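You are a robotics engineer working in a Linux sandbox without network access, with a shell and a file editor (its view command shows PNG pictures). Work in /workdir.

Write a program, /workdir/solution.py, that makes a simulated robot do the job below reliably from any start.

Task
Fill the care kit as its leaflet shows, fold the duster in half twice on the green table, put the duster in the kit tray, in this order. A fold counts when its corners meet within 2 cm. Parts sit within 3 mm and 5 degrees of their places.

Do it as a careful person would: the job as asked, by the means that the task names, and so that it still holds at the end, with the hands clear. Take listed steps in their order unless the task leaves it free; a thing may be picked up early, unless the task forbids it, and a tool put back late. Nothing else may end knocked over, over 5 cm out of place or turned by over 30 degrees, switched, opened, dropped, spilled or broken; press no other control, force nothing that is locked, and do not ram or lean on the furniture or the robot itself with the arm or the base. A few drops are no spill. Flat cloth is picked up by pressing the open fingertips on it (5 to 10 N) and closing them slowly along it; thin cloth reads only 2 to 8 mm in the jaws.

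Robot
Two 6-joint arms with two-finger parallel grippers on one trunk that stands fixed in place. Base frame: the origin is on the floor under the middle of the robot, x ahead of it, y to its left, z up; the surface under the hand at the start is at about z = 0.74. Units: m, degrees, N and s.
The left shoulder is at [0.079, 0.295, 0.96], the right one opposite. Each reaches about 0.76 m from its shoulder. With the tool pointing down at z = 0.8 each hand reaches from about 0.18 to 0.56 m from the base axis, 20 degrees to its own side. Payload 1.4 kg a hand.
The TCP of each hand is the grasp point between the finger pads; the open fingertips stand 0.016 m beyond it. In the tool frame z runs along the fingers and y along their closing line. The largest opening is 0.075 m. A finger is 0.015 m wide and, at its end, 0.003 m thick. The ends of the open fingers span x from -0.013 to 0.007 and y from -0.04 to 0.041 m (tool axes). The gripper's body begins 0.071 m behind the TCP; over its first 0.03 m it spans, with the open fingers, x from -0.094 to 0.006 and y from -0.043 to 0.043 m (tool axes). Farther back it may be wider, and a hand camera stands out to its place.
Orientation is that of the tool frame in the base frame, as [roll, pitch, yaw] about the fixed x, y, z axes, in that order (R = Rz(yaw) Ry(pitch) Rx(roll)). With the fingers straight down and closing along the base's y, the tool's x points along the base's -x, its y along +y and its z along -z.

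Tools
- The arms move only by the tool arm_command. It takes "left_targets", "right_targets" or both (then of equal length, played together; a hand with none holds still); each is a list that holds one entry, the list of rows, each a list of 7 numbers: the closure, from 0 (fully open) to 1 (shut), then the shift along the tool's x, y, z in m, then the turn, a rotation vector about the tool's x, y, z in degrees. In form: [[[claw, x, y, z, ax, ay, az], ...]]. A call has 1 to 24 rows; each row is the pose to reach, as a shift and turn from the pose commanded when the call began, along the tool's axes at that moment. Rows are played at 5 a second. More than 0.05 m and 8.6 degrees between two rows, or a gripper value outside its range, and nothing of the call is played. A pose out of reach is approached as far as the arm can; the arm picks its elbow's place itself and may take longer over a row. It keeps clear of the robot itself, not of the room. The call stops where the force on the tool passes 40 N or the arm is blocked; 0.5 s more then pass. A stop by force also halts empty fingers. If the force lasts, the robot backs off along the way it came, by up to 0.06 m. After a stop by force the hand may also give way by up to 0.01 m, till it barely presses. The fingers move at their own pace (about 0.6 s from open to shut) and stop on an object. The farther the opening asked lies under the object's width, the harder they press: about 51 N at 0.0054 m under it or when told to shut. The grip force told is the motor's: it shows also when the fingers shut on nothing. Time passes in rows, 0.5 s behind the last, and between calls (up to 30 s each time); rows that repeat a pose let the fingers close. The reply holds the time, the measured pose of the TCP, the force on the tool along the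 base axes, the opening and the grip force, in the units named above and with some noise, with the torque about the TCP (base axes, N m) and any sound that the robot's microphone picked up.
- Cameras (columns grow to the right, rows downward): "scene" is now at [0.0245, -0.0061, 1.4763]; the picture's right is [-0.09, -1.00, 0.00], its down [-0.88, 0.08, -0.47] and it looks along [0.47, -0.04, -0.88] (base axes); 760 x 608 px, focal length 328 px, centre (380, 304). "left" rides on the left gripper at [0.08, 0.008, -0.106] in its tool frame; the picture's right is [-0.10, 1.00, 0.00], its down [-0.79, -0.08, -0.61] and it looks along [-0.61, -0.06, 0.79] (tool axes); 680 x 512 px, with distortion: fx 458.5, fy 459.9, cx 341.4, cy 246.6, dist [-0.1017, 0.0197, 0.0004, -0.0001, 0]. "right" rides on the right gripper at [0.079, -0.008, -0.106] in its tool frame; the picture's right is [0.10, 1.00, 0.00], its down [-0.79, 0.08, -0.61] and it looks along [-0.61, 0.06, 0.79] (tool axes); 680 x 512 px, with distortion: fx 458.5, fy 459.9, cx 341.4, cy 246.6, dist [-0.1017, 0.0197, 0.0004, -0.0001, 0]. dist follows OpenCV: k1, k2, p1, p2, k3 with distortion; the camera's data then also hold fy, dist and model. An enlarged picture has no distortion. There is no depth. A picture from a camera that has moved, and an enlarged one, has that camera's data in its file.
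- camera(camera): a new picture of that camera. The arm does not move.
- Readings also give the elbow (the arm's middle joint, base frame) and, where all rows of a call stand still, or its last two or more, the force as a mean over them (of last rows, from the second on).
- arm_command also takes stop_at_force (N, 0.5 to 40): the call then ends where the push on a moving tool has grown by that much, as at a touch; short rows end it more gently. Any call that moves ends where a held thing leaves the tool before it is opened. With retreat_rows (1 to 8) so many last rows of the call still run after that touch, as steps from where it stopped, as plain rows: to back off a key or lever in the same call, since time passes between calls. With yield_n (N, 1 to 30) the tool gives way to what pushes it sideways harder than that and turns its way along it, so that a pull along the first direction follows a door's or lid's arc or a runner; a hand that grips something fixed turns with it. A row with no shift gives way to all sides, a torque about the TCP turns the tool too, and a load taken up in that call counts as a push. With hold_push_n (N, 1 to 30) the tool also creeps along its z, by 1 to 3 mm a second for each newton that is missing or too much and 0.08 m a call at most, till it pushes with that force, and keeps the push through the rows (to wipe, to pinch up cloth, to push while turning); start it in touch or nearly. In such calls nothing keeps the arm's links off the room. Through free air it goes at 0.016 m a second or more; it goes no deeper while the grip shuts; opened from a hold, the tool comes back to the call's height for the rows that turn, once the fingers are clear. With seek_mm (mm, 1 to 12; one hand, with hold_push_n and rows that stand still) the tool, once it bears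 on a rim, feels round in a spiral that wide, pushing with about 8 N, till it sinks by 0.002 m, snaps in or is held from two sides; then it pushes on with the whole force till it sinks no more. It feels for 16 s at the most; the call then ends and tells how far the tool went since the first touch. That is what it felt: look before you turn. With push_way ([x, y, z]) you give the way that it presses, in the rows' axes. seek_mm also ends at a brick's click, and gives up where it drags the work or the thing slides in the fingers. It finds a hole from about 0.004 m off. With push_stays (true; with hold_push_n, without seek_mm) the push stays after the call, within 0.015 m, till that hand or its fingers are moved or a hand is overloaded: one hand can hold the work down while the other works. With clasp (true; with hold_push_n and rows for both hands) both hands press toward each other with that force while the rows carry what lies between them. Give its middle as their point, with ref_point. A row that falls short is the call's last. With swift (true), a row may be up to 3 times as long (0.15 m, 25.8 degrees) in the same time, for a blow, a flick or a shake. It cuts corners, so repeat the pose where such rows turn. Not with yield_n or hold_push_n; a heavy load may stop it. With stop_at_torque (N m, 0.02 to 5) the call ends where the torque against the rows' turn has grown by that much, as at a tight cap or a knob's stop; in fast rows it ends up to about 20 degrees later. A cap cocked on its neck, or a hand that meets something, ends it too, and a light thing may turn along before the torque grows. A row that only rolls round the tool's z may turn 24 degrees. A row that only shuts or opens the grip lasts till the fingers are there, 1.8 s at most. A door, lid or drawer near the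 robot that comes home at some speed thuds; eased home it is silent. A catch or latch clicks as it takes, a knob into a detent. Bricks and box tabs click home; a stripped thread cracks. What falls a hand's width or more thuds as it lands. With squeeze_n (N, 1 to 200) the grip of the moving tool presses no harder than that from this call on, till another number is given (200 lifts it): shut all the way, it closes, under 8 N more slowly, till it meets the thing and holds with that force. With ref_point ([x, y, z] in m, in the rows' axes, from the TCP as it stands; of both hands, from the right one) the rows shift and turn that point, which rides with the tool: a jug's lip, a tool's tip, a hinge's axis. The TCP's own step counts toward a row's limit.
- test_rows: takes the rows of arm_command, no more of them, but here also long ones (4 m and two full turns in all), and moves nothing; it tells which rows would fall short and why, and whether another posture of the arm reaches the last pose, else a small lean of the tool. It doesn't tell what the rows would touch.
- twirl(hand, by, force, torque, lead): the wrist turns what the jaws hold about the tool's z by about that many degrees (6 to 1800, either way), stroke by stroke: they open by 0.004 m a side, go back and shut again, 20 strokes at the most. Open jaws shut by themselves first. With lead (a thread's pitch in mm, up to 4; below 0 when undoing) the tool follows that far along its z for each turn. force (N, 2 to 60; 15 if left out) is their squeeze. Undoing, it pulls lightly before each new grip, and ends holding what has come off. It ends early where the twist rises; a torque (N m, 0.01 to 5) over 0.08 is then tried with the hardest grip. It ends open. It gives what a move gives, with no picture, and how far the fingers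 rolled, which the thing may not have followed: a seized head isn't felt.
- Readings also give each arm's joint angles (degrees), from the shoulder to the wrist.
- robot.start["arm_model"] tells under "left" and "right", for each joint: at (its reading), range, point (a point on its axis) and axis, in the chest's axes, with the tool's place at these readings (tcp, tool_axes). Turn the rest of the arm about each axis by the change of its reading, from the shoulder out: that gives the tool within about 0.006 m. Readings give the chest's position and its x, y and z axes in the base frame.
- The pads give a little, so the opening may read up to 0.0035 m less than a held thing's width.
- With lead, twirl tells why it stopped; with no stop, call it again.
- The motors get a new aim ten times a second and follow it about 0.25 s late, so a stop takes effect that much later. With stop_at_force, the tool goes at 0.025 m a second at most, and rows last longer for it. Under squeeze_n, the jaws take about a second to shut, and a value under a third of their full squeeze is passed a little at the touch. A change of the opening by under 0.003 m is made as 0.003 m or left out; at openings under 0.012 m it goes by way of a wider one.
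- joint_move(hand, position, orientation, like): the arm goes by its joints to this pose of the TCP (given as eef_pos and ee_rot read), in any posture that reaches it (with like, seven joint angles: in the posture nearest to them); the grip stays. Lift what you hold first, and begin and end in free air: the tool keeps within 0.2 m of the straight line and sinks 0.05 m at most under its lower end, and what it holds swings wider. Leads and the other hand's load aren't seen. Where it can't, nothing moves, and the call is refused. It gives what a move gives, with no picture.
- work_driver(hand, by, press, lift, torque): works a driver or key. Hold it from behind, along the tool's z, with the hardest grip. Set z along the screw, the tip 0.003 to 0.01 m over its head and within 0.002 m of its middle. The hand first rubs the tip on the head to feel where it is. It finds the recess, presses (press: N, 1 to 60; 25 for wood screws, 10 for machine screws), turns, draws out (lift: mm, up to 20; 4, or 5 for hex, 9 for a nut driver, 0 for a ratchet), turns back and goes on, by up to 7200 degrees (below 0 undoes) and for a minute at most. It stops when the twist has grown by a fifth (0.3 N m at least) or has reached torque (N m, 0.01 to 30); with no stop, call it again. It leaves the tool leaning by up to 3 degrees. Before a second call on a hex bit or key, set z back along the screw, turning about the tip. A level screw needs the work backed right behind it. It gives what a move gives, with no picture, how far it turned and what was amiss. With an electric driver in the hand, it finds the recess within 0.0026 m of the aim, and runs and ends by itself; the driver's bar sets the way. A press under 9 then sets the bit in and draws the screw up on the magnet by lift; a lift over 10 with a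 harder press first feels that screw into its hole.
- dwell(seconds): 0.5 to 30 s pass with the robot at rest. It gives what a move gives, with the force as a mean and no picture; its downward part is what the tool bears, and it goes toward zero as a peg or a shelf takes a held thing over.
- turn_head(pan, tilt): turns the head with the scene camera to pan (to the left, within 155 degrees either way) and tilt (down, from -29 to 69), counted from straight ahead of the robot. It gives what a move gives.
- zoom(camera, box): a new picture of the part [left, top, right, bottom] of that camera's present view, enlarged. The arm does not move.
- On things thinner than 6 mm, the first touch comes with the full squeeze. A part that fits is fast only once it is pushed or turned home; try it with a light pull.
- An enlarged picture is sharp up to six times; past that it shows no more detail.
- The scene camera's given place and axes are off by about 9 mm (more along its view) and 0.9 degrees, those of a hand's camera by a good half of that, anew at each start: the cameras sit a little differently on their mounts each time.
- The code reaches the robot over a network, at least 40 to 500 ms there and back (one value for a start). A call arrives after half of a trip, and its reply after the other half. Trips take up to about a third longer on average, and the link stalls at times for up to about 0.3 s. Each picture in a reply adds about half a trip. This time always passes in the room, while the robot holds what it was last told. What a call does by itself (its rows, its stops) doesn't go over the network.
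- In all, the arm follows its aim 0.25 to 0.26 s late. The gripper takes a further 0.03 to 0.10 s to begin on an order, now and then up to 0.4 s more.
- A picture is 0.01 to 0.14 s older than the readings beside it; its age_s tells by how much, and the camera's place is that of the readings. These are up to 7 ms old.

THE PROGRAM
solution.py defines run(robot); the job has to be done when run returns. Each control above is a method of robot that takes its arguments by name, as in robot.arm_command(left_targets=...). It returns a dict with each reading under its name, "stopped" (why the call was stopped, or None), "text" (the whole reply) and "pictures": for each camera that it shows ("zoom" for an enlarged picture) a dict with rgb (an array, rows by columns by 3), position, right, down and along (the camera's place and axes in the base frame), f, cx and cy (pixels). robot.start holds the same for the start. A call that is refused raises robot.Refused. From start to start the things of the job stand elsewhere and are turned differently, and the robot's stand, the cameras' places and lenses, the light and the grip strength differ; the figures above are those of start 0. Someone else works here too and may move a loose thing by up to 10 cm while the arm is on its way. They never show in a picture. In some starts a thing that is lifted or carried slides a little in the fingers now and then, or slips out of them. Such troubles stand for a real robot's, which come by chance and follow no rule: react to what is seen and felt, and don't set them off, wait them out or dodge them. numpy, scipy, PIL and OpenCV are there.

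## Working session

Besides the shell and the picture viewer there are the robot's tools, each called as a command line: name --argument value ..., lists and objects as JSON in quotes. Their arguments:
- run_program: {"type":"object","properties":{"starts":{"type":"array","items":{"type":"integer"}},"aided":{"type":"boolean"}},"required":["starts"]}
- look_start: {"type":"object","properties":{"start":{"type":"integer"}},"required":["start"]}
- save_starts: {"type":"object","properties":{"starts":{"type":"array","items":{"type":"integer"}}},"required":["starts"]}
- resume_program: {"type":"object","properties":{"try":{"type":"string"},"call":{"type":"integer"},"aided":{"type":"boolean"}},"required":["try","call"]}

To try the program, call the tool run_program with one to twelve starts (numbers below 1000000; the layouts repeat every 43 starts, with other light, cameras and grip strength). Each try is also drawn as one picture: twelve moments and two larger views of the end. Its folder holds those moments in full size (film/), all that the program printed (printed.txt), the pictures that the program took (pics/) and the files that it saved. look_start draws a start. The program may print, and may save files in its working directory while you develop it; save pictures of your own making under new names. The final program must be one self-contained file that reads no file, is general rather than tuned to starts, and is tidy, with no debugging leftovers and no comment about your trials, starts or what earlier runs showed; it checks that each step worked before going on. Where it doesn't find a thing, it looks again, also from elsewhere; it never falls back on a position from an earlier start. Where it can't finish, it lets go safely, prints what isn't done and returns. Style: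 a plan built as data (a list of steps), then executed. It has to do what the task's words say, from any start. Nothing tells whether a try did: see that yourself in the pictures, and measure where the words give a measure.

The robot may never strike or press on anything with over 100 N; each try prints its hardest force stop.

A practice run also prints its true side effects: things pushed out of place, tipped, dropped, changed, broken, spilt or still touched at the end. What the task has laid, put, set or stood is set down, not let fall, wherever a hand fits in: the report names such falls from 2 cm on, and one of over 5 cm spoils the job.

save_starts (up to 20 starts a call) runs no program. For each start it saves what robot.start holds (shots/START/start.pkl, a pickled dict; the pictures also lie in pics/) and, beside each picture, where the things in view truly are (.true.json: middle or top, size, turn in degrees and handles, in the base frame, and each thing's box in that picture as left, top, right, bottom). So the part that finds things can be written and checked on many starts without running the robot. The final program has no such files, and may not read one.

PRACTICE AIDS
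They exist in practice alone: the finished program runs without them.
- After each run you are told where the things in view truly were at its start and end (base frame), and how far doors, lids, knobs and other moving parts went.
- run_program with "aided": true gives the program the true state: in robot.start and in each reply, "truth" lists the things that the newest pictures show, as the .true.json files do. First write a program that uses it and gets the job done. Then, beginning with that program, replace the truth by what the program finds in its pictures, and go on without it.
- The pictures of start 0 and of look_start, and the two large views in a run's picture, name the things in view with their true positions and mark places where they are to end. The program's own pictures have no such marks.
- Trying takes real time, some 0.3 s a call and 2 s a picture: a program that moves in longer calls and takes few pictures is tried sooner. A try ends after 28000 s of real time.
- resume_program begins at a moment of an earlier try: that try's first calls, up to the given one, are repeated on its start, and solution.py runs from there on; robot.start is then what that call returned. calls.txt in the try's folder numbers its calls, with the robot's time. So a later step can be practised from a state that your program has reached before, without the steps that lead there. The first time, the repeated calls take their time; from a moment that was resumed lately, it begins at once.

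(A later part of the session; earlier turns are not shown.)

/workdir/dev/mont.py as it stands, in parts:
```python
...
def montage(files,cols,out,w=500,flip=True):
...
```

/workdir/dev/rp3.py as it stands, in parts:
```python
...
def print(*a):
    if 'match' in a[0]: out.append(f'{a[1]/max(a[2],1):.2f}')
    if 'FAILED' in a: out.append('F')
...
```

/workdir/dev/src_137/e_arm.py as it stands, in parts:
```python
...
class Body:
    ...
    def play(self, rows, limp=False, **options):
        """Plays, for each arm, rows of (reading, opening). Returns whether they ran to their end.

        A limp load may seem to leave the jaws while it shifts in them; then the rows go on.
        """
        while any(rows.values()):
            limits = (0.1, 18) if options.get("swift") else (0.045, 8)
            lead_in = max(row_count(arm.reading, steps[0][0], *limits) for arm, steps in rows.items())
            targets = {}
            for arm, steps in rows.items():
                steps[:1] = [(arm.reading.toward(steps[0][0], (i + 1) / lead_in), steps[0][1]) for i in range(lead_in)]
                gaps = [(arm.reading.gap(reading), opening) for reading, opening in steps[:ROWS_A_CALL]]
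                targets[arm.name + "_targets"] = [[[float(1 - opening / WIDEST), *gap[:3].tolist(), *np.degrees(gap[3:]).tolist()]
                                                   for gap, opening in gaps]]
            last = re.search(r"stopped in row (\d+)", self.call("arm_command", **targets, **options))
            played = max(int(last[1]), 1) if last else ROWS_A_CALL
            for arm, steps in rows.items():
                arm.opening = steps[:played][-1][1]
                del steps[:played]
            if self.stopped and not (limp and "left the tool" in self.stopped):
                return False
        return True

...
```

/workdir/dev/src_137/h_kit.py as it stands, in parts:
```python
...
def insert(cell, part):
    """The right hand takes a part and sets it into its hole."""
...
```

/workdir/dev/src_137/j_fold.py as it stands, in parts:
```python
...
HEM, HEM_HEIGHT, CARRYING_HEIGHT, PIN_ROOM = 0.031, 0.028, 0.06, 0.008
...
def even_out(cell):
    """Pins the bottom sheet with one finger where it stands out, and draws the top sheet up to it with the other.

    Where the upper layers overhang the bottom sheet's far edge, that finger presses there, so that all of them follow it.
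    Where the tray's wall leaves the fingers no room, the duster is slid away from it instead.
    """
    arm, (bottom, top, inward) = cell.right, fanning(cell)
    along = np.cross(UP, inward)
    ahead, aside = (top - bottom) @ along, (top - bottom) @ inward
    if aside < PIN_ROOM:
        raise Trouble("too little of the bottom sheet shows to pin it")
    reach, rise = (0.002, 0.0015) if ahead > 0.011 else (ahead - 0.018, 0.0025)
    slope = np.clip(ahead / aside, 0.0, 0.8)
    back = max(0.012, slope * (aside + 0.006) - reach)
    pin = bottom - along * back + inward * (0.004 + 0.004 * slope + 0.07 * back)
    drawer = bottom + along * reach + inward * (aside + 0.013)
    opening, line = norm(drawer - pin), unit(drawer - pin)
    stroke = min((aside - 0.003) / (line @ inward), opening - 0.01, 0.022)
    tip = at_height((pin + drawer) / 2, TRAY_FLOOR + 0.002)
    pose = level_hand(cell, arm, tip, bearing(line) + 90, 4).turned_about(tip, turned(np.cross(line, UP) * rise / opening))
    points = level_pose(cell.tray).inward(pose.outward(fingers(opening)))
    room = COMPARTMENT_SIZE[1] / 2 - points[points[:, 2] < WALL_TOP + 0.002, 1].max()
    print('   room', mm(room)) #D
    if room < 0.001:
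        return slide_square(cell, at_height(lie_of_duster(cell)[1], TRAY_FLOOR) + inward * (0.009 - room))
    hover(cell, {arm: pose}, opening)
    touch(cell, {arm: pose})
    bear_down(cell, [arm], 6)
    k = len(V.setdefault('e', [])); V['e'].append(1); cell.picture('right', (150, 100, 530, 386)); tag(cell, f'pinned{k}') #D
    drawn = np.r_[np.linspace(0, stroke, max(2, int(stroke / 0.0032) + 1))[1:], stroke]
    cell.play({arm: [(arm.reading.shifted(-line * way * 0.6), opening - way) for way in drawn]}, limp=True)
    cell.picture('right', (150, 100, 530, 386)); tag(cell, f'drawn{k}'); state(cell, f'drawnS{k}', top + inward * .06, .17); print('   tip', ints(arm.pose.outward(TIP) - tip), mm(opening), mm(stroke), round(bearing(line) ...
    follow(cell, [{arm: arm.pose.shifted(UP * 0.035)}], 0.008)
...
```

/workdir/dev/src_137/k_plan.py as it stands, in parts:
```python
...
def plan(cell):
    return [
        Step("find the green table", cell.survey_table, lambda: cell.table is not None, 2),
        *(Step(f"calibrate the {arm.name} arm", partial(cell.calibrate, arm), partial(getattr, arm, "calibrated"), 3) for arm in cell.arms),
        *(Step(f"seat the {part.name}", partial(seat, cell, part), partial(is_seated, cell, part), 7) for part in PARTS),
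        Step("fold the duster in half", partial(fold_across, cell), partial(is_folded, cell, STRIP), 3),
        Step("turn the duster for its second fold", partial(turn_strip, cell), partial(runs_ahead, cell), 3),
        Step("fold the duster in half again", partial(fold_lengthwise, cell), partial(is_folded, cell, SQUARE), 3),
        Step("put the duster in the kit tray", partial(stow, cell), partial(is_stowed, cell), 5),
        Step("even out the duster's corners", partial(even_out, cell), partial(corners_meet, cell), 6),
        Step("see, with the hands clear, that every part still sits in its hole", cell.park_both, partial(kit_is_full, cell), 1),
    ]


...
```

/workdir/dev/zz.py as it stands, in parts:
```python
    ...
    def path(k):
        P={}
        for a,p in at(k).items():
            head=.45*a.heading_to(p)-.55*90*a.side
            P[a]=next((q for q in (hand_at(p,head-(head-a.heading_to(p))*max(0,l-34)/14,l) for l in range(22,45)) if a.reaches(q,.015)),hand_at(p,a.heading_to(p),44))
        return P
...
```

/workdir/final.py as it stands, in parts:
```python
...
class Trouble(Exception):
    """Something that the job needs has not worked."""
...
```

View /workdir/pics/m.png

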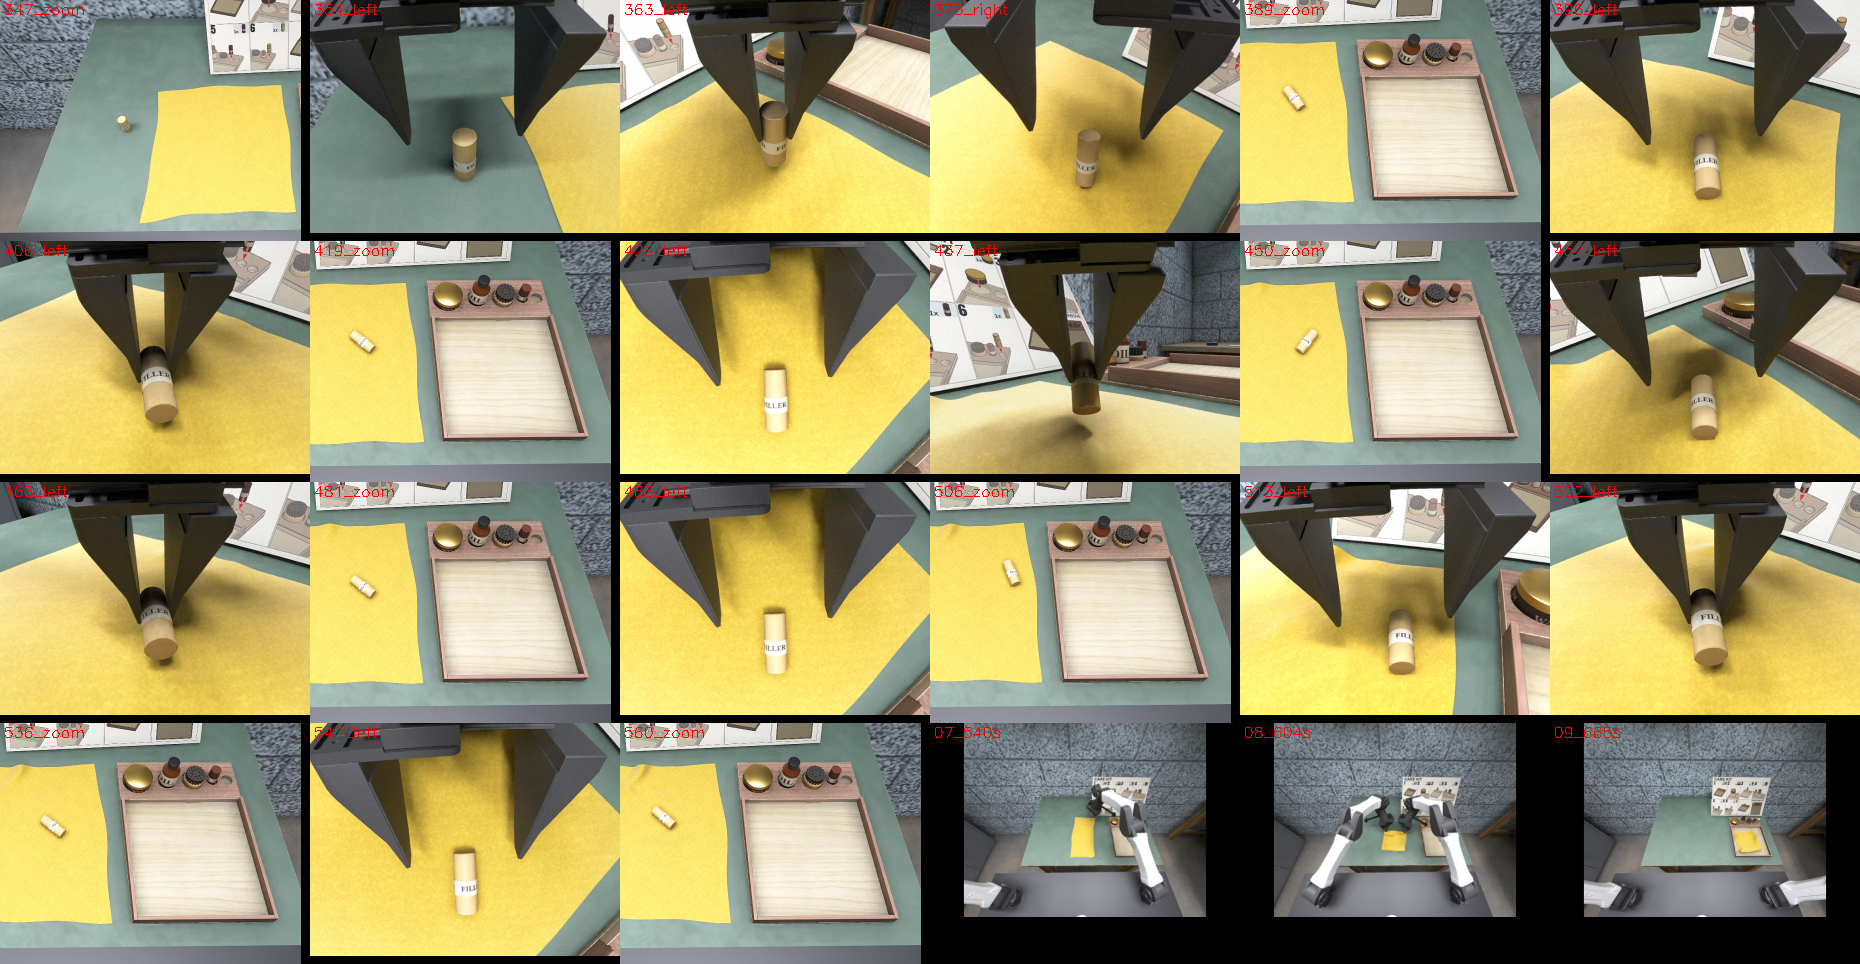

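```bash
cd /workdir && python3 - <<'E'
def rep(a,b):
    global s
    assert s.count(a)==1,a
    s=s.replace(a,b)
p='src/j_fold.py'; s=open(p).read()
rep("if room < 0.001:","if room < -0.005:")
rep("inward * (0.009 - room)","inward * (0.006 - room)")
rep('''    if aside < PIN_ROOM:
        raise Trouble("too little of the bottom sheet shows to pin it")''','''    if not PIN_ROOM < aside < 0.055:
        raise Trouble("the bottom sheet does not stand out so that it can be pinned")''')
open(p,'w').write(s)
p='src/k_plan.py'; s=open(p).read()
rep("partial(is_seated, cell, part), 7)","partial(is_seated, cell, part), 11)")
open(p,'w').write(s)
E
./build.sh && diff dev/solution_137.py final.py; cp final.py solution.py; python3 -m py_compile solution.py; cp solution.py dev/solution_138.py
```

```text
 1944 11767 95990 final.py
1859,1860c1859,1860
<     if aside < PIN_ROOM:
<         raise Trouble("too little of the bottom sheet shows to pin it")
---
>     if not PIN_ROOM < aside < 0.055:
>         raise Trouble("the bottom sheet does not stand out so that it can be pinned")
1872,1873c1872,1873
<     if room < 0.001:
<         return slide_square(cell, at_height(lie_of_duster(cell)[1], TRAY_FLOOR) + inward * (0.009 - room))
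---
>     if room < -0.005:
>         return slide_square(cell, at_height(lie_of_duster(cell)[1], TRAY_FLOOR) + inward * (0.006 - room))
1893c1893
<         *(Step(f"seat the {part.name}", partial(seat, cell, part), partial(is_seated, cell, part), 7) for part in PARTS),
---
>         *(Step(f"seat the {part.name}", partial(seat, cell, part), partial(is_seated, cell, part), 11) for part in PARTS),
```

run_program --starts '[324,325,326,327,328,329]'

```text
start 324: the program ran to its end; ended at 728 s after 526 calls; force stops 0; side effects: none; picture: runs/138_start324/film.png
truly, at the start (base frame, m): polish tin middle [0.481, 0.233, 0.755], turned -126.0 degrees; oil bottle middle [0.395, 0.195, 0.779], turned 33.0 degrees; buffing brush middle [0.368, 0.314, 0.759], turned -99.0 degrees; filler stick middle [0.298, 0.21, 0.765], turned 129.0 degrees; filler stick middle [0.698, 0.2, 0.765], turned -61.0 degrees; duster middle [0.506, -0.032, 0.74], its own corners [[0.327, 0.123, 0.741], [0.352, -0.2, 0.741], [0.675, -0.18, 0.741], [0.649, 0.142, 0.741]], 100% lying open; green table top [0.585, -0.07, 0.74], turned -90.0 degrees; kit tray top [0.439, -0.336, 0.745], turned -90.0 degrees; kit tray middle [0.48, -0.336, 0.753], turned -90.0 degrees
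truly, at the end (base frame, m): polish tin middle [0.593, -0.255, 0.76], turned 171.0 degrees; oil bottle middle [0.594, -0.314, 0.784], turned -71.0 degrees; buffing brush middle [0.594, -0.368, 0.764], turned -133.0 degrees; filler stick middle [0.594, -0.406, 0.77], turned 2.0 degrees; filler stick middle [0.594, -0.435, 0.77], turned 150.0 degrees; duster middle [0.434, -0.336, 0.751], its own corners [[0.505, -0.264, 0.748], [0.513, -0.265, 0.746], [0.517, -0.265, 0.747], [0.509, -0.266, 0.748]], 25% lying open; green table top [0.585, -0.07, 0.74], turned -90.0 degrees; kit tray top [0.439, -0.336, 0.745], turned -90.0 degrees
Done: find the green table.
Done: calibrate the left arm.
Done: calibrate the right arm.
Trouble on the way to seat the polish tin: the left hand was stopped: stopped in row 12 (left hand): the held thing left the tool; the commanded pose is now the measured one.
Trouble on the way to seat the polish tin: the right hand was stopped: stopped in row 5 (right hand): the held thing left the tool; the commanded pose is now the measured one.
Done: seat the polish tin.
Done: seat the oil bottle.
Done: seat the buffing brush.
Done: seat the dark filler stick.
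Done: seat the light filler stick.
Done: fold the duster in half.
Done: turn the duster for its second fold.
Done: fold the duster in half again.
Done: put the duster in the kit tray.
Done: even out the duster's corners.
Done: see, with the hands clear, that every part still sits in its hole.

start 325: the program ran to its end; ended at 266 s after 258 calls; force stops 2, the hardest at 83 N; side effects: none; picture: runs/138_start325/film.png
truly, at the start (base frame, m): polish tin middle [0.368, 0.237, 0.755], turned -163.0 degrees; oil bottle middle [0.448, 0.354, 0.779], turned 175.0 degrees; buffing brush middle [0.689, 0.264, 0.759], turned -12.0 degrees; filler stick middle [0.445, 0.243, 0.765], turned -134.0 degrees; filler stick middle [0.651, 0.363, 0.765], turned 99.0 degrees; duster middle [0.457, 0.019, 0.74], its own corners [[0.284, 0.18, 0.741], [0.299, -0.143, 0.741], [0.622, -0.135, 0.741], [0.607, 0.188, 0.741]], 100% lying open; green table top [0.585, -0.02, 0.74], turned -90.0 degrees; kit tray top [0.439, -0.286, 0.745], turned -90.0 degrees; kit tray middle [0.48, -0.286, 0.753], turned -90.0 degrees
truly, at the end (base frame, m): polish tin middle [0.557, -0.211, 0.772], turned 132.0 degrees; oil bottle middle [0.448, 0.354, 0.779], turned 175.0 degrees; buffing brush middle [0.689, 0.264, 0.759], turned -12.0 degrees; filler stick middle [0.445, 0.243, 0.765], turned -134.0 degrees; filler stick middle [0.651, 0.363, 0.765], turned 99.0 degrees; duster middle [0.457, 0.019, 0.74], its own corners [[0.284, 0.18, 0.741], [0.299, -0.143, 0.741], [0.622, -0.135, 0.741], [0.607, 0.188, 0.741]], 100% lying open; green table top [0.585, -0.02, 0.74], turned -90.0 degrees; kit tray top [0.438, -0.286, 0.745], turned -90.0 degrees
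Done: find the green table.
Done: calibrate the left arm.
Done: calibrate the right arm.
Trouble on the way to seat the polish tin: the right arm was stopped on its way: stopped in row 14 (right hand): the arm was blocked; the commanded pose is now the measured one.
Trouble on the way to seat the polish tin: the right arm was stopped on its way: stopped in row 2 (right hand): the arm was blocked; the commanded pose is now the measured one.
Trouble on the way to seat the polish tin: the right arm was stopped on its way: stopped in row 2 (right hand): the arm was blocked; the commanded pose is now the measured one.
Trouble on the way to seat the polish tin: the right arm was stopped on its way: stopped in row 2 (right hand): the arm was blocked; the commanded pose is now the measured one.
Trouble on the way to seat the polish tin: the right arm was stopped on its way: stopped in row 2 (right hand): the arm was blocked; the commanded pose is now the measured one.
Trouble on the way to seat the polish tin: the polish tin is no longer where it was.
Trouble on the way to seat the polish tin: the polish tin is no longer where it was.
Trouble on the way to seat the polish tin: the polish tin is no longer where it was.
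Trouble on the way to seat the polish tin: the polish tin is no longer where it was.
Trouble on the way to seat the polish tin: the polish tin is no longer where it was.
Not done: seat the polish tin.
Not done: seat the oil bottle.
Not done: seat the buffing brush.
Not done: seat the dark filler stick.
Not done: seat the light filler stick.
Not done: fold the duster in half.
Not done: turn the duster for its second fold.
Not done: fold the duster in half again.
Not done: put the duster in the kit tray.
Not done: even out the duster's corners.
Not done: see, with the hands clear, that every part still sits in its hole.

start 326: the program ran to its end; ended at 998 s after 599 calls; force stops 0; side effects: none; picture: runs/138_start326/film.png
truly, at the start (base frame, m): polish tin middle [0.351, 0.312, 0.755], turned -166.0 degrees; oil bottle middle [0.497, 0.228, 0.779], turned 40.0 degrees; buffing brush middle [0.676, 0.298, 0.759], turned 126.0 degrees; filler stick middle [0.509, 0.336, 0.765], turned -99.0 degrees; filler stick middle [0.457, 0.341, 0.765], turned -20.0 degrees; duster middle [0.465, 0.018, 0.74], its own corners [[0.292, 0.179, 0.741], [0.306, -0.144, 0.741], [0.629, -0.136, 0.741], [0.615, 0.186, 0.741]], 100% lying open; green table top [0.585, -0.02, 0.74], turned -90.0 degrees; kit tray top [0.439, -0.286, 0.745], turned -90.0 degrees; kit tray middle [0.48, -0.286, 0.753], turned -90.0 degrees
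truly, at the end (base frame, m): polish tin middle [0.594, -0.205, 0.76], turned 116.0 degrees; oil bottle middle [0.594, -0.264, 0.784], turned -11.0 degrees; buffing brush middle [0.594, -0.317, 0.764], turned 109.0 degrees; filler stick middle [0.593, -0.356, 0.77], turned 104.0 degrees; filler stick middle [0.592, -0.385, 0.77], turned 166.0 degrees; duster middle [0.436, -0.288, 0.749], its own corners [[0.503, -0.202, 0.749], [0.5, -0.193, 0.746], [0.512, -0.22, 0.747], [0.506, -0.213, 0.747]], 27% lying open; green table top [0.585, -0.02, 0.74], turned -90.0 degrees; kit tray top [0.439, -0.286, 0.745], turned -90.0 degrees
Done: find the green table.
Done: calibrate the left arm.
Done: calibrate the right arm.
Done: seat the polish tin.
Trouble on the way to seat the oil bottle: the right hand was stopped: stopped in row 4 (right hand): the held thing left the tool; the commanded pose is now the measured one.
Done: seat the oil bottle.
Done: seat the buffing brush.
Done: seat the dark filler stick.
Done: seat the light filler stick.
Done: fold the duster in half.
Done: turn the duster for its second fold.
Done: fold the duster in half again.
Done: put the duster in the kit tray.
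Done: even out the duster's corners.
Done: see, with the hands clear, that every part still sits in its hole.

start 327: the program ran to its end; ended at 837 s after 506 calls; force stops 0; side effects: none; picture: runs/138_start327/film.png
truly, at the start (base frame, m): polish tin middle [0.307, 0.231, 0.755], turned -177.0 degrees; oil bottle middle [0.482, 0.204, 0.779], turned -85.0 degrees; buffing brush middle [0.605, 0.262, 0.759], turned 98.0 degrees; filler stick middle [0.368, 0.268, 0.765], turned -46.0 degrees; filler stick middle [0.535, 0.211, 0.765], turned -162.0 degrees; duster middle [0.427, -0.013, 0.74], its own corners [[0.267, 0.161, 0.741], [0.256, -0.162, 0.741], [0.579, -0.18, 0.741], [0.59, 0.143, 0.741]], 100% lying open; green table top [0.535, -0.07, 0.74], turned -90.0 degrees; kit tray top [0.389, -0.336, 0.745], turned -90.0 degrees; kit tray middle [0.43, -0.336, 0.753], turned -90.0 degrees
truly, at the end (base frame, m): polish tin middle [0.545, -0.255, 0.76], turned 109.0 degrees; oil bottle middle [0.544, -0.314, 0.784], turned -119.0 degrees; buffing brush middle [0.544, -0.366, 0.764], turned -42.0 degrees; filler stick middle [0.545, -0.406, 0.77], turned 153.0 degrees; filler stick middle [0.545, -0.435, 0.77], turned 37.0 degrees; duster middle [0.388, -0.34, 0.751], its own corners [[0.463, -0.271, 0.749], [0.47, -0.271, 0.746], [0.472, -0.273, 0.746], [0.469, -0.275, 0.749]], 24% lying open; green table top [0.535, -0.07, 0.74], turned -90.0 degrees; kit tray top [0.389, -0.336, 0.745], turned -90.0 degrees; kit tray middle [0.43, -0.336, 0.753], turned -90.0 degrees
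Done: find the green table.
Done: calibrate the left arm.
Done: calibrate the right arm.
Done: seat the polish tin.
Done: seat the oil bottle.
Trouble on the way to seat the buffing brush: the buffing brush is no longer where it was.
Done: seat the buffing brush.
Done: seat the dark filler stick.
Done: seat the light filler stick.
Done: fold the duster in half.
Done: turn the duster for its second fold.
Done: fold the duster in half again.
Done: put the duster in the kit tray.
Done: even out the duster's corners.
Done: see, with the hands clear, that every part still sits in its hole.

start 328: the program ran to its end; ended at 748 s after 606 calls; force stops 0; side effects: none; picture: runs/138_start328/film.png
truly, at the start (base frame, m): polish tin middle [0.417, 0.148, 0.755], turned -64.0 degrees; oil bottle middle [0.382, 0.221, 0.779], turned 175.0 degrees; buffing brush middle [0.72, 0.247, 0.759], turned 121.0 degrees; filler stick middle [0.648, 0.2, 0.765], turned -154.0 degrees; filler stick middle [0.585, 0.283, 0.765], turned 63.0 degrees; duster middle [0.459, -0.087, 0.74], its own corners [[0.286, 0.073, 0.741], [0.301, -0.25, 0.741], [0.624, -0.241, 0.741], [0.608, 0.082, 0.741]], 100% lying open; green table top [0.585, -0.12, 0.74], turned -90.0 degrees; kit tray top [0.439, -0.386, 0.745], turned -90.0 degrees; kit tray middle [0.48, -0.386, 0.753], turned -90.0 degrees
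truly, at the end (base frame, m): polish tin middle [0.594, -0.306, 0.76], turned -129.0 degrees; oil bottle middle [0.596, -0.364, 0.784], turned 63.0 degrees; buffing brush middle [0.595, -0.416, 0.764], turned 78.0 degrees; filler stick middle [0.595, -0.456, 0.77], turned 63.0 degrees; filler stick middle [0.593, -0.485, 0.77], turned -92.0 degrees; duster middle [0.438, -0.379, 0.75], its own corners [[0.505, -0.299, 0.747], [0.513, -0.3, 0.746], [0.514, -0.31, 0.747], [0.513, -0.305, 0.749]], 26% lying open; green table top [0.585, -0.12, 0.74], turned -90.0 degrees; kit tray top [0.439, -0.386, 0.745], turned -90.0 degrees
Done: find the green table.
Done: calibrate the left arm.
Done: calibrate the right arm.
Done: seat the polish tin.
Done: seat the oil bottle.
Done: seat the buffing brush.
Done: seat the dark filler stick.
Done: seat the light filler stick.
Done: fold the duster in half.
Done: turn the duster for its second fold.
Done: fold the duster in half again.
Done: put the duster in the kit tray.
Done: even out the duster's corners.
Done: see, with the hands clear, that every part still sits in its hole.

start 329: the program ran to its end; ended at 666 s after 529 calls; force stops 0; side effects: none; picture: runs/138_start329/film.png
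truly, at the start (base frame, m): polish tin middle [0.632, 0.287, 0.755], turned 166.0 degrees; oil bottle middle [0.336, 0.251, 0.779], turned -75.0 degrees; buffing brush middle [0.282, 0.401, 0.759], turned -177.0 degrees; filler stick middle [0.551, 0.331, 0.765], turned 133.0 degrees; filler stick middle [0.334, 0.373, 0.765], turned -18.0 degrees; duster middle [0.435, 0.049, 0.74], its own corners [[0.238, 0.181, 0.741], [0.303, -0.136, 0.741], [0.621, -0.077, 0.741], [0.556, 0.239, 0.741]], 100% lying open; green table top [0.535, -0.02, 0.74], turned -90.0 degrees; kit tray top [0.389, -0.286, 0.745], turned -90.0 degrees; kit tray middle [0.43, -0.286, 0.753], turned -90.0 degrees
truly, at the end (base frame, m): polish tin middle [0.544, -0.205, 0.76], turned 93.0 degrees; oil bottle middle [0.542, -0.265, 0.784], turned -115.0 degrees; buffing brush middle [0.544, -0.317, 0.764], turned 70.0 degrees; filler stick middle [0.546, -0.356, 0.77], turned -22.0 degrees; filler stick middle [0.543, -0.384, 0.77], turned 163.0 degrees; duster middle [0.387, -0.29, 0.75], its own corners [[0.459, -0.213, 0.75], [0.462, -0.215, 0.746], [0.465, -0.215, 0.747], [0.46, -0.216, 0.748]], 26% lying open; green table top [0.535, -0.02, 0.74], turned -90.0 degrees; kit tray top [0.389, -0.286, 0.745], turned -90.0 degrees
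Done: find the green table.
Done: calibrate the left arm.
Done: calibrate the right arm.
Trouble on the way to seat the polish tin: the right hand was stopped: stopped in row 5 (right hand): the held thing left the tool; the commanded pose is now the measured one.
Done: seat the polish tin.
Done: seat the oil bottle.
Done: seat the buffing brush.
Done: seat the dark filler stick.
Done: seat the light filler stick.
Done: fold the duster in half.
Done: turn the duster for its second fold.
Done: fold the duster in half again.
Done: put the duster in the kit tray.
Done: even out the duster's corners.
Done: see, with the hands clear, that every part still sits in its hole.
```

```bash
cd /workdir; python3 - <<'E'
import sys,glob
sys.path.insert(0,'dev')
from mont import montage
fs=sorted(glob.glob('runs/138_start325/pics/*.png'))
print([f.split('/')[-1][:-4] for f in fs[28:]])
fl=sorted(glob.glob('runs/138_start325/film/*.png'))
print([f.split('/')[-1] for f in fl])
r=[f for f in fs[28:] if f.endswith('right.png')]
montage(r[:12]+fl[4:10],6,'/workdir/pics/m.png',310)
E
sed -n 95,160p runs/138_start325/calls.txt | sed 's/arm_command/a/' | tr '\n' ';'; sed -n '/^class Arm/,/^class Body/p' src/e_arm.py | sed -n 1,110p
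```

```text
['076_zoom', '077_zoom', '078_scene', '079_zoom', '080_zoom', '085_left', '088_left', '098_left', '109_right', '112_right', '123_right', '129_right', '132_right', '141_right', '144_right', '151_right', '154_right', '163_right', '166_right', '175_right', '178_right', '197_zoom', '198_zoom', '200_scene', '201_zoom', '202_zoom', '203_zoom', '207_right', '211_right', '214_zoom', '215_zoom', '217_scene', '218_zoom', '219_zoom', '220_zoom', '224_right', '228_right', '230_zoom', '231_zoom', '234_scene', '235_zoom', '236_zoom', '237_zoom', '241_right', '245_right', '247_zoom', '248_zoom', '251_scene', '252_zoom', '253_zoom', '254_zoom', '258_right', '262_right', '264_zoom', '265_zoom', '267_scene', '268_zoom', '269_zoom', '270_zoom', '274_right', '278_right', '280_zoom', '281_zoom', '283_scene', '284_zoom', '285_zoom', '286_zoom']
['00_0s.png', '01_14s.png', '02_34s.png', '03_55s.png', '04_78s.png', '05_98s.png', '06_127s.png', '07_148s.png', '08_187s.png', '09_212s.png', '10_237s.png', '11_266s.png']
95 117.4 s dwell;96 117.5 s camera;97 118.9 s a;98 119.9 s a;99 120.7 s a;100 121.5 s a;101 122.7 s a;102 123.9 s a;103 126.9 s a;104 128.1 s dwell;105 128.2 s camera;106 129.4 s a;107 131.0 s a;108 132.7 s a;109 133.8 s dwell;110 133.9 s camera;111 135.1 s a;112 136.2 s dwell;113 136.3 s camera;114 137.3 s a;115 138.2 s a;116 138.9 s a;117 139.8 s a;118 140.9 s a;119 141.8 s a;120 142.9 s dwell;121 143.0 s camera;122 144.0 s a;123 145.1 s dwell;124 145.2 s camera;125 146.2 s a;126 147.0 s a;127 148.4 s a;128 149.2 s a;129 150.3 s dwell;130 150.5 s camera;131 151.5 s a;132 152.6 s dwell;133 152.7 s camera;134 153.8 s a;135 154.6 s a;136 155.4 s a;137 156.2 s a;138 157.6 s a;139 158.6 s a;140 159.7 s dwell;141 159.8 s camera;142 160.8 s a;143 161.9 s dwell;144 162.0 s camera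;145 163.1 s a;146 163.9 s a;147 164.7 s a;148 165.5 s a;149 166.8 s a;150 167.6 s a;151 168.8 s dwell;152 168.9 s camera;153 174.1 s a;154 175.2 s dwell;155 175.3 s camera;156 176.9 s a;157 178.4 s a;158 179.7 s a;159 180.5 s a;160 181.2 s a;class Arm:
    """One arm. Its readings are some degrees off, so it learns their bias from what its camera sees."""

    def __init__(self, name, start):
        self.name, self.side = name, 1 if name == "left" else -1
        self.base = np.array([0.06, 0.3 * self.side, 0.96])
        self.opening = WIDEST
        self.forget()
        self.update(start)

    def forget(self):
        self.bias, self.doubt, self.calibrated = np.zeros(len(BIAS_SPREAD)), np.diag(BIAS_SPREAD ** 2), False

    def update(self, reply):
        angles = reply[self.name + "_ee_rot"]
        self.reading = Pose(np.array(reply[self.name + "_eef_pos"], float),
                            Rotation.from_euler("xyz", angles, degrees=True).as_matrix())
        self.width, self.squeeze = reply[self.name + "_gripper_width"], reply[self.name + "_grasp_force"]
        self.force = np.array(reply[self.name + "_ft_force"], float)

    def skeleton(self, reading):
        """Shoulder, elbow, the two wrist joints, and the axis that the arm bends about."""
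        wrist = reading.outward(WRIST)
        ahead = unit(flat(wrist - self.base))
        across = np.cross(UP, ahead)
        pitch = wrist - WRIST_LINK * unit(reading.axes[:, 2] - across * (reading.axes[:, 2] @ across))
        shoulder = self.base + SHOULDER_OUT * ahead
        span, line = norm(pitch - shoulder), unit(pitch - shoulder)
        along = (span ** 2 + UPPER_ARM ** 2 - FOREARM ** 2) / (2 * span)
        elbow = shoulder + line * along + np.cross(line, across) * np.sqrt(max(UPPER_ARM ** 2 - along ** 2, 0.0))
        return shoulder, elbow, pitch, wrist, across

    def true(self, reading, bias=None):
        """Where the tool is when it reads so."""
        bias = self.bias if bias is None else bias
        *chain, across = self.skeleton(reading)
        links = unit(np.diff(chain, axis=0))
        axes = UP, across, across, across, np.cross(across, links[2]), reading.axes[:, 2]
        weight = reading.outward([-0.03, 0.0, -0.11])
        turns = bias[JOINTS].copy()
        turns[1:4] += bias[SAG] * ((weight - chain[:3]) @ np.cross(across, UP))
        pose = reading.shifted(bias[LINKS] @ links)
        for point, axis, turn in reversed(list(zip([self.base, *chain, chain[3]], axes, turns))):
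            pose = pose.turned_about(point, turned(axis * turn))
        return pose.turned_about(self.base, turned(bias[BASE_TURN])).shifted(bias[BASE_SHIFT])

    def aim(self, pose):
        """What the tool has to read to be at a pose."""
        reading = pose
        for _ in range(3):
            got = self.true(reading)
            reading = Pose(reading.at + pose.at - got.at, pose.axes @ got.axes.T @ reading.axes)
        return reading

    @property
    def pose(self):
        return self.true(self.reading)

    def leeway(self, pose):
        """How far a pose is inside the arm's limits, a degree of a joint counting as 2 mm. Below 0 it is outside."""
        reading = self.aim(pose)
        shoulder, elbow, pitch, wrist, across = self.skeleton(reading)
        link, forearm, span = unit(wrist - pitch), unit(pitch - elbow), norm(pitch - shoulder)
        bend = np.degrees(np.arctan2(np.cross(forearm, link) @ across, forearm @ link))
        roll = np.degrees(np.arccos(np.clip(reading.axes[:, 0] @ np.cross(across, link), -1, 1)))
        camera = reading.outward(CAMERA)
        return min(UPPER_ARM + FOREARM - span, span - 0.13, norm(flat(wrist - self.base)) - 0.09,
                   0.002 * (88 - abs(bend - 13.8)), 0.002 * (118 - roll), norm(flat(camera - self.base)) - 0.075,
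                   max(camera[0] - STAND_FRONT, camera[2] - STAND_TOP) - 0.026)

    def reaches(self, pose, spare=0.01):
        return self.leeway(pose) > spare

    def drawn_in(self, pose):
        """The pose, moved toward the arm's base or away from it as far as its reach requires."""
        inward = unit(flat(self.base - pose.at))
        moved = (pose.shifted(inward * way) for way in sorted(np.arange(-20, 50) * 0.004, key=abs))
        return next((p for p in moved if self.reaches(p)), pose)

    def heading_to(self, point):
        return bearing(point - self.base)

    def camera(self, view, bias):
        """Where the camera was that took a picture at the present reading."""
        tool = self.true(self.reading, bias)
        axes = tool.axes @ turned(bias[MOUNT][3:]) @ self.reading.axes.T @ view.axes
        return Pose(tool.outward(self.reading.inward(view.eye) + bias[MOUNT][:3]), axes)

    def free_of_hand(self, view):
        """1 where the picture shows the room, 0 where it may show the hand itself."""
        free, pose = np.ones(view.size[::-1], np.float32), self.pose
        shapes = [finger_points(self.width, side) for side in (-1, 1)]
        for shape in shapes + [box_points((-0.09, -0.068, -0.085), (0.008, 0.068, -0.062))]:
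            free = masked(view, free, pose.outward(shape), 3 * view.pixels_per_mm(pose.at))
        return free

    def learn_tips(self, view, pixels):
        """Takes in where the corners of the open fingertips appear in a picture."""
        def residuals(bias):
            corners = self.true(self.reading, bias).outward(TIP_CORNERS)
            return (view.placed(*self.camera(view, bias)).project(corners) - pixels).ravel()

        for scale in (40.0, 8.0):
            bias = solve(residuals, self.bias, self.bias, self.doubt, scale, 8)[0]
        self.bias, self.doubt = solve(residuals, bias, self.bias, self.doubt, 1.5)

    def learn(self, view, fit):
        """Takes in a picture of known things. Returns it in its true place, and the tool's pose by it, or None.

        `fit` gets the picture where it should be and the covariance of that; it returns a nudge and its covariance.
```

View /workdir/pics/m.png

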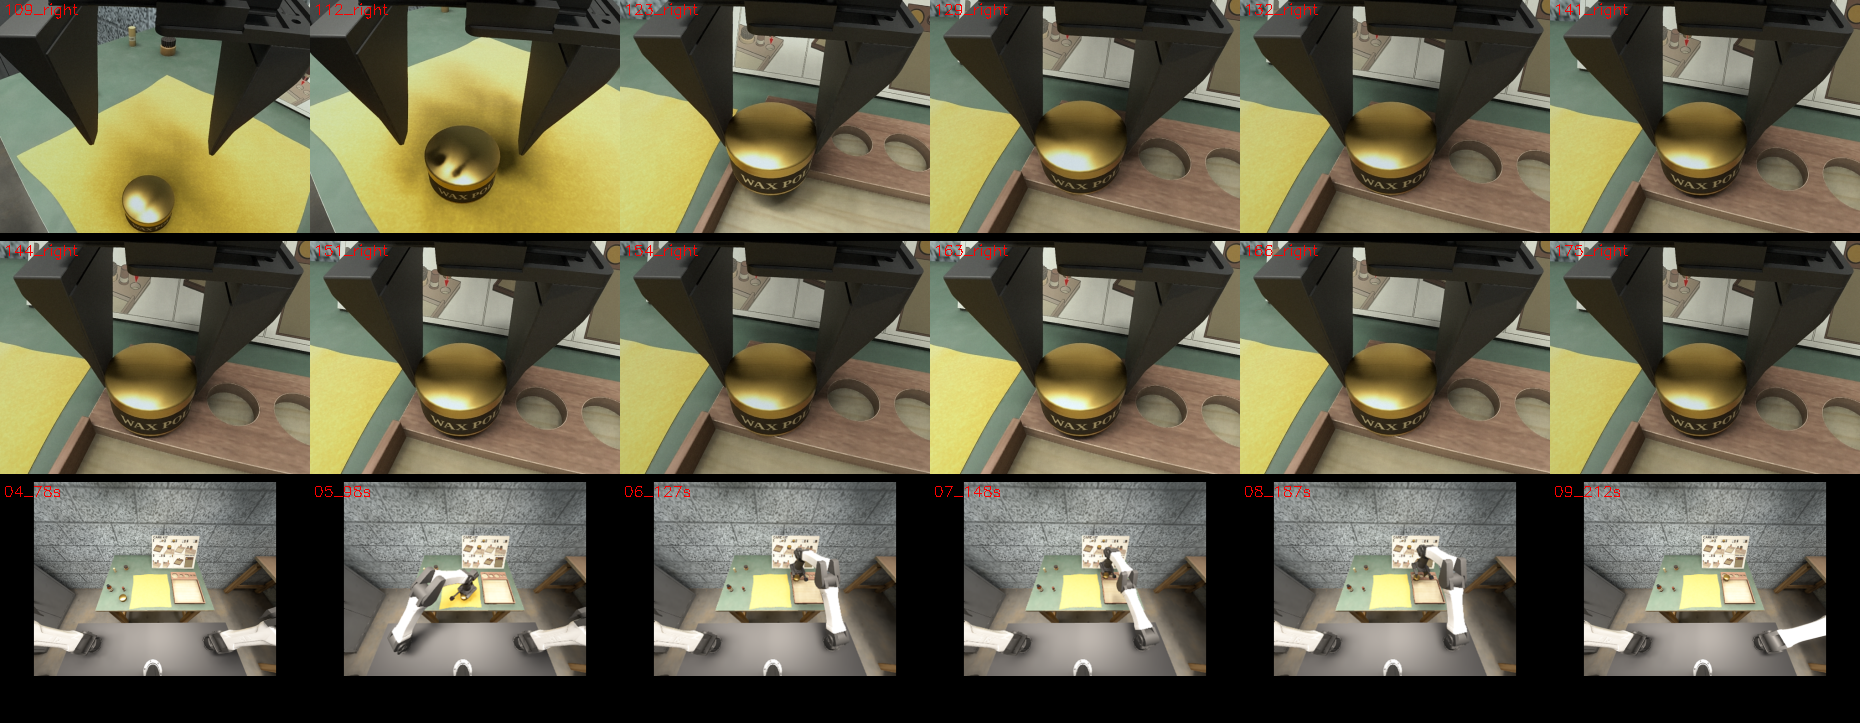

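run_program --starts '[330,331,332,333,334,335]'

```text
start 330: the program ran to its end; ended at 741 s after 553 calls; force stops 0; side effects: none; picture: runs/139_start330/film.png
truly, at the start (base frame, m): polish tin middle [0.556, 0.252, 0.755], turned -106.0 degrees; oil bottle middle [0.402, 0.236, 0.779], turned -160.0 degrees; buffing brush middle [0.468, 0.302, 0.759], turned -52.0 degrees; filler stick middle [0.468, 0.389, 0.765], turned -61.0 degrees; filler stick middle [0.609, 0.331, 0.765], turned 7.0 degrees; duster middle [0.549, 0.019, 0.74], its own corners [[0.373, 0.178, 0.741], [0.391, -0.145, 0.741], [0.714, -0.133, 0.741], [0.696, 0.189, 0.741]], 100% lying open; green table top [0.635, -0.02, 0.74], turned -90.0 degrees; kit tray top [0.489, -0.286, 0.745], turned -90.0 degrees; kit tray middle [0.53, -0.286, 0.753], turned -90.0 degrees
truly, at the end (base frame, m): polish tin middle [0.643, -0.205, 0.76], turned -167.0 degrees; oil bottle middle [0.644, -0.264, 0.784], turned 96.0 degrees; buffing brush middle [0.643, -0.317, 0.764], turned -79.0 degrees; filler stick middle [0.643, -0.356, 0.77], turned 155.0 degrees; filler stick middle [0.644, -0.385, 0.77], turned -130.0 degrees; duster middle [0.484, -0.287, 0.751], its own corners [[0.558, -0.212, 0.749], [0.554, -0.206, 0.746], [0.56, -0.212, 0.746], [0.561, -0.217, 0.749]], 25% lying open; green table top [0.635, -0.02, 0.74], turned -90.0 degrees; kit tray top [0.489, -0.286, 0.745], turned -90.0 degrees
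Done: find the green table.
Done: calibrate the left arm.
Done: calibrate the right arm.
Trouble on the way to seat the polish tin: the right hand was stopped: stopped in row 6 (right hand): the held thing left the tool; the commanded pose is now the measured one.
Done: seat the polish tin.
Done: seat the oil bottle.
Done: seat the buffing brush.
Done: seat the dark filler stick.
Done: seat the light filler stick.
Done: fold the duster in half.
Done: turn the duster for its second fold.
Done: fold the duster in half again.
Done: put the duster in the kit tray.
Done: even out the duster's corners.
Done: see, with the hands clear, that every part still sits in its hole.

start 331: the program ran to its end; ended at 806 s after 535 calls; force stops 0; side effects: none; picture: runs/139_start331/film.png
truly, at the start (base frame, m): polish tin middle [0.379, 0.441, 0.755], turned -51.0 degrees; oil bottle middle [0.397, 0.304, 0.779], turned 178.0 degrees; buffing brush middle [0.605, 0.307, 0.759], turned 144.0 degrees; filler stick middle [0.347, 0.27, 0.765], turned -53.0 degrees; duster middle [0.452, 0.068, 0.74], its own corners [[0.27, 0.22, 0.741], [0.301, -0.102, 0.741], [0.623, -0.078, 0.741], [0.592, 0.244, 0.741]], 100% lying open; green table top [0.535, 0.03, 0.74], turned -90.0 degrees; kit tray top [0.389, -0.236, 0.745], turned -90.0 degrees; kit tray middle [0.43, -0.236, 0.753], turned -90.0 degrees
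truly, at the end (base frame, m): polish tin middle [0.543, -0.155, 0.76], turned -141.0 degrees; oil bottle middle [0.544, -0.214, 0.784], turned 129.0 degrees; buffing brush middle [0.544, -0.267, 0.764], turned 111.0 degrees; filler stick middle [0.544, -0.305, 0.77], turned -57.0 degrees; filler stick middle [0.544, -0.335, 0.77], turned 80.0 degrees; duster middle [0.382, -0.232, 0.749], its own corners [[0.45, -0.152, 0.751], [0.445, -0.14, 0.746], [0.451, -0.15, 0.747], [0.451, -0.153, 0.748]], 27% lying open; green table top [0.535, 0.03, 0.74], turned -90.0 degrees; kit tray top [0.389, -0.236, 0.745], turned -90.0 degrees
Done: find the green table.
Done: calibrate the left arm.
Done: calibrate the right arm.
Trouble on the way to seat the polish tin: the left hand was stopped: stopped in row 6 (left hand): the held thing left the tool; the commanded pose is now the measured one.
Done: seat the polish tin.
Done: seat the oil bottle.
Done: seat the buffing brush.
Done: seat the dark filler stick.
Done: seat the light filler stick.
Done: fold the duster in half.
Done: turn the duster for its second fold.
Done: fold the duster in half again.
Done: put the duster in the kit tray.
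Done: even out the duster's corners.
Done: see, with the hands clear, that every part still sits in its hole.

start 332: the program ran to its end; ended at 830 s after 686 calls; force stops 0; side effects: none; picture: runs/139_start332/film.png
truly, at the start (base frame, m): polish tin middle [0.35, 0.232, 0.755], turned -59.0 degrees; oil bottle middle [0.384, 0.315, 0.779], turned 124.0 degrees; buffing brush middle [0.717, 0.148, 0.759], turned -103.0 degrees; filler stick middle [0.429, 0.2, 0.765], turned -105.0 degrees; filler stick middle [0.493, 0.174, 0.765], turned -91.0 degrees; duster middle [0.47, -0.03, 0.74], its own corners [[0.306, 0.14, 0.741], [0.303, -0.184, 0.741], [0.626, -0.192, 0.741], [0.629, 0.13, 0.741]], 100% lying open; green table top [0.585, -0.07, 0.74], turned -90.0 degrees; kit tray top [0.439, -0.336, 0.745], turned -90.0 degrees; kit tray middle [0.48, -0.336, 0.753], turned -90.0 degrees
truly, at the end (base frame, m): polish tin middle [0.593, -0.254, 0.76], turned -126.0 degrees; oil bottle middle [0.594, -0.313, 0.784], turned -9.0 degrees; buffing brush middle [0.595, -0.368, 0.764], turned -124.0 degrees; filler stick middle [0.592, -0.406, 0.77], turned 124.0 degrees; filler stick middle [0.592, -0.435, 0.77], turned 123.0 degrees; duster middle [0.439, -0.321, 0.751], its own corners [[0.508, -0.239, 0.753], [0.506, -0.238, 0.746], [0.512, -0.249, 0.747], [0.517, -0.252, 0.748]], 25% lying open; green table top [0.585, -0.07, 0.74], turned -90.0 degrees; kit tray top [0.439, -0.336, 0.745], turned -90.0 degrees
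Done: find the green table.
Done: calibrate the left arm.
Done: calibrate the right arm.
Done: seat the polish tin.
Done: seat the oil bottle.
Done: seat the buffing brush.
Done: seat the dark filler stick.
Done: seat the light filler stick.
Done: fold the duster in half.
Done: turn the duster for its second fold.
Done: fold the duster in half again.
Done: put the duster in the kit tray.
Not done: even out the duster's corners.
Not done: see, with the hands clear, that every part still sits in its hole.

start 333: the program ran to its end; ended at 682 s after 530 calls; force stops 0; side effects: none; picture: runs/139_start333/film.png
truly, at the start (base frame, m): polish tin middle [0.42, 0.297, 0.755], turned -143.0 degrees; oil bottle middle [0.456, 0.394, 0.779], turned -179.0 degrees; buffing brush middle [0.682, 0.293, 0.759], turned 61.0 degrees; filler stick middle [0.537, 0.319, 0.765], turned 76.0 degrees; filler stick middle [0.593, 0.356, 0.765], turned -178.0 degrees; duster middle [0.539, 0.084, 0.74], its own corners [[0.362, 0.242, 0.741], [0.383, -0.081, 0.741], [0.705, -0.067, 0.741], [0.685, 0.256, 0.741]], 100% lying open; green table top [0.635, 0.03, 0.74], turned -90.0 degrees; kit tray top [0.489, -0.236, 0.745], turned -90.0 degrees; kit tray middle [0.53, -0.236, 0.753], turned -90.0 degrees
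truly, at the end (base frame, m): polish tin middle [0.634, -0.158, 0.76], turned 154.0 degrees; oil bottle middle [0.632, -0.218, 0.784], turned 127.0 degrees; buffing brush middle [0.633, -0.267, 0.764], turned 18.0 degrees; filler stick middle [0.629, -0.309, 0.77], turned -59.0 degrees; filler stick middle [0.63, -0.34, 0.77], turned 169.0 degrees; duster middle [0.518, 0.036, 0.742], its own corners [[0.403, 0.17, 0.741], [0.687, 0.052, 0.741], [0.695, 0.046, 0.741], [0.405, 0.164, 0.742]], 52% lying open; green table top [0.635, 0.03, 0.74], turned -90.0 degrees; kit tray top [0.478, -0.234, 0.745], turned -92.0 degrees
Done: find the green table.
Done: calibrate the left arm.
Done: calibrate the right arm.
Done: seat the polish tin.
Done: seat the oil bottle.
Done: seat the buffing brush.
Done: seat the dark filler stick.
Done: seat the light filler stick.
Done: fold the duster in half.
Trouble on the way to turn the duster for its second fold: a hand was stopped: stopped in row 2 (left hand): the arm was blocked (arm near the other arm); the commanded pose is now the measured one.
Trouble on the way to turn the duster for its second fold: the duster does not lie as this step needs it.
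Not done: turn the duster for its second fold.
Not done: fold the duster in half again.
Not done: put the duster in the kit tray.
Not done: even out the duster's corners.
Not done: see, with the hands clear, that every part still sits in its hole.

start 334: the program ran to its end; ended at 700 s after 545 calls; force stops 0; side effects: none; picture: runs/139_start334/film.png
truly, at the start (base frame, m): polish tin middle [0.403, 0.275, 0.755], turned 30.0 degrees; oil bottle middle [0.552, 0.317, 0.779], turned -18.0 degrees; buffing brush middle [0.486, 0.205, 0.759], turned 69.0 degrees; filler stick middle [0.555, 0.236, 0.765], turned 59.0 degrees; filler stick middle [0.639, 0.307, 0.765], turned 59.0 degrees; duster middle [0.536, -0.031, 0.74], its own corners [[0.356, 0.124, 0.741], [0.383, -0.199, 0.741], [0.705, -0.179, 0.741], [0.679, 0.143, 0.741]], 100% lying open; green table top [0.635, -0.07, 0.74], turned -90.0 degrees; kit tray top [0.489, -0.336, 0.745], turned -90.0 degrees
truly, at the end (base frame, m): polish tin middle [0.643, -0.255, 0.76], turned -38.0 degrees; oil bottle middle [0.645, -0.315, 0.784], turned -129.0 degrees; buffing brush middle [0.645, -0.367, 0.764], turned 48.0 degrees; filler stick middle [0.644, -0.406, 0.77], turned -71.0 degrees; filler stick middle [0.642, -0.435, 0.77], turned -83.0 degrees; duster middle [0.482, -0.324, 0.749], its own corners [[0.567, -0.262, 0.751], [0.566, -0.255, 0.746], [0.567, -0.255, 0.747], [0.559, -0.257, 0.748]], 25% lying open; green table top [0.635, -0.07, 0.74], turned -90.0 degrees; kit tray top [0.489, -0.336, 0.745], turned -90.0 degrees
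Done: find the green table.
Done: calibrate the left arm.
Done: calibrate the right arm.
Done: seat the polish tin.
Done: seat the oil bottle.
Done: seat the buffing brush.
Done: seat the dark filler stick.
Done: seat the light filler stick.
Done: fold the duster in half.
Done: turn the duster for its second fold.
Done: fold the duster in half again.
Done: put the duster in the kit tray.
Done: even out the duster's corners.
Done: see, with the hands clear, that every part still sits in its hole.

start 335: the program ran to its end; ended at 831 s after 690 calls; force stops 0; side effects: duster on the floor; picture: runs/139_start335/film.png
truly, at the start (base frame, m): polish tin middle [0.361, 0.357, 0.755], turned 55.0 degrees; oil bottle middle [0.53, 0.324, 0.779], turned 92.0 degrees; buffing brush middle [0.473, 0.392, 0.759], turned -93.0 degrees; filler stick middle [0.602, 0.29, 0.765], turned -42.0 degrees; filler stick middle [0.528, 0.405, 0.765], turned -10.0 degrees; duster middle [0.5, 0.069, 0.74], its own corners [[0.319, 0.221, 0.741], [0.349, -0.101, 0.741], [0.671, -0.077, 0.741], [0.641, 0.245, 0.741]], 100% lying open; green table top [0.585, 0.03, 0.74], turned -90.0 degrees; kit tray top [0.439, -0.236, 0.745], turned -90.0 degrees; kit tray middle [0.48, -0.236, 0.753], turned -90.0 degrees
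truly, at the end (base frame, m): polish tin middle [0.596, -0.154, 0.76], turned -22.0 degrees; oil bottle middle [0.594, -0.214, 0.784], turned 46.0 degrees; buffing brush middle [0.594, -0.267, 0.764], turned -135.0 degrees; filler stick middle [0.592, -0.305, 0.77], turned 176.0 degrees; filler stick middle [0.593, -0.336, 0.77], turned -164.0 degrees; duster middle [0.233, -0.382, 0.013], its own corners [[0.247, -0.311, 0.017], [0.215, -0.361, 0.001], [0.154, -0.504, 0.001], [0.247, -0.49, 0.001]], 31% lying open; green table top [0.585, 0.03, 0.74], turned -90.0 degrees; kit tray top [0.439, -0.236, 0.745], turned -90.0 degrees
Done: find the green table.
Done: calibrate the left arm.
Done: calibrate the right arm.
Done: seat the polish tin.
Done: seat the oil bottle.
Done: seat the buffing brush.
Done: seat the dark filler stick.
Done: seat the light filler stick.
Done: fold the duster in half.
Done: turn the duster for its second fold.
Done: fold the duster in half again.
Done: put the duster in the kit tray.
Trouble on the way to even out the duster's corners: the bottom sheet does not stand out so that it can be pinned.
Trouble on the way to even out the duster's corners: the fingertips did not come to press on the duster.
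Trouble on the way to even out the duster's corners: the fingertips did not come to press on the duster.
Not done: even out the duster's corners.
Not done: see, with the hands clear, that every part still sits in its hole.
```

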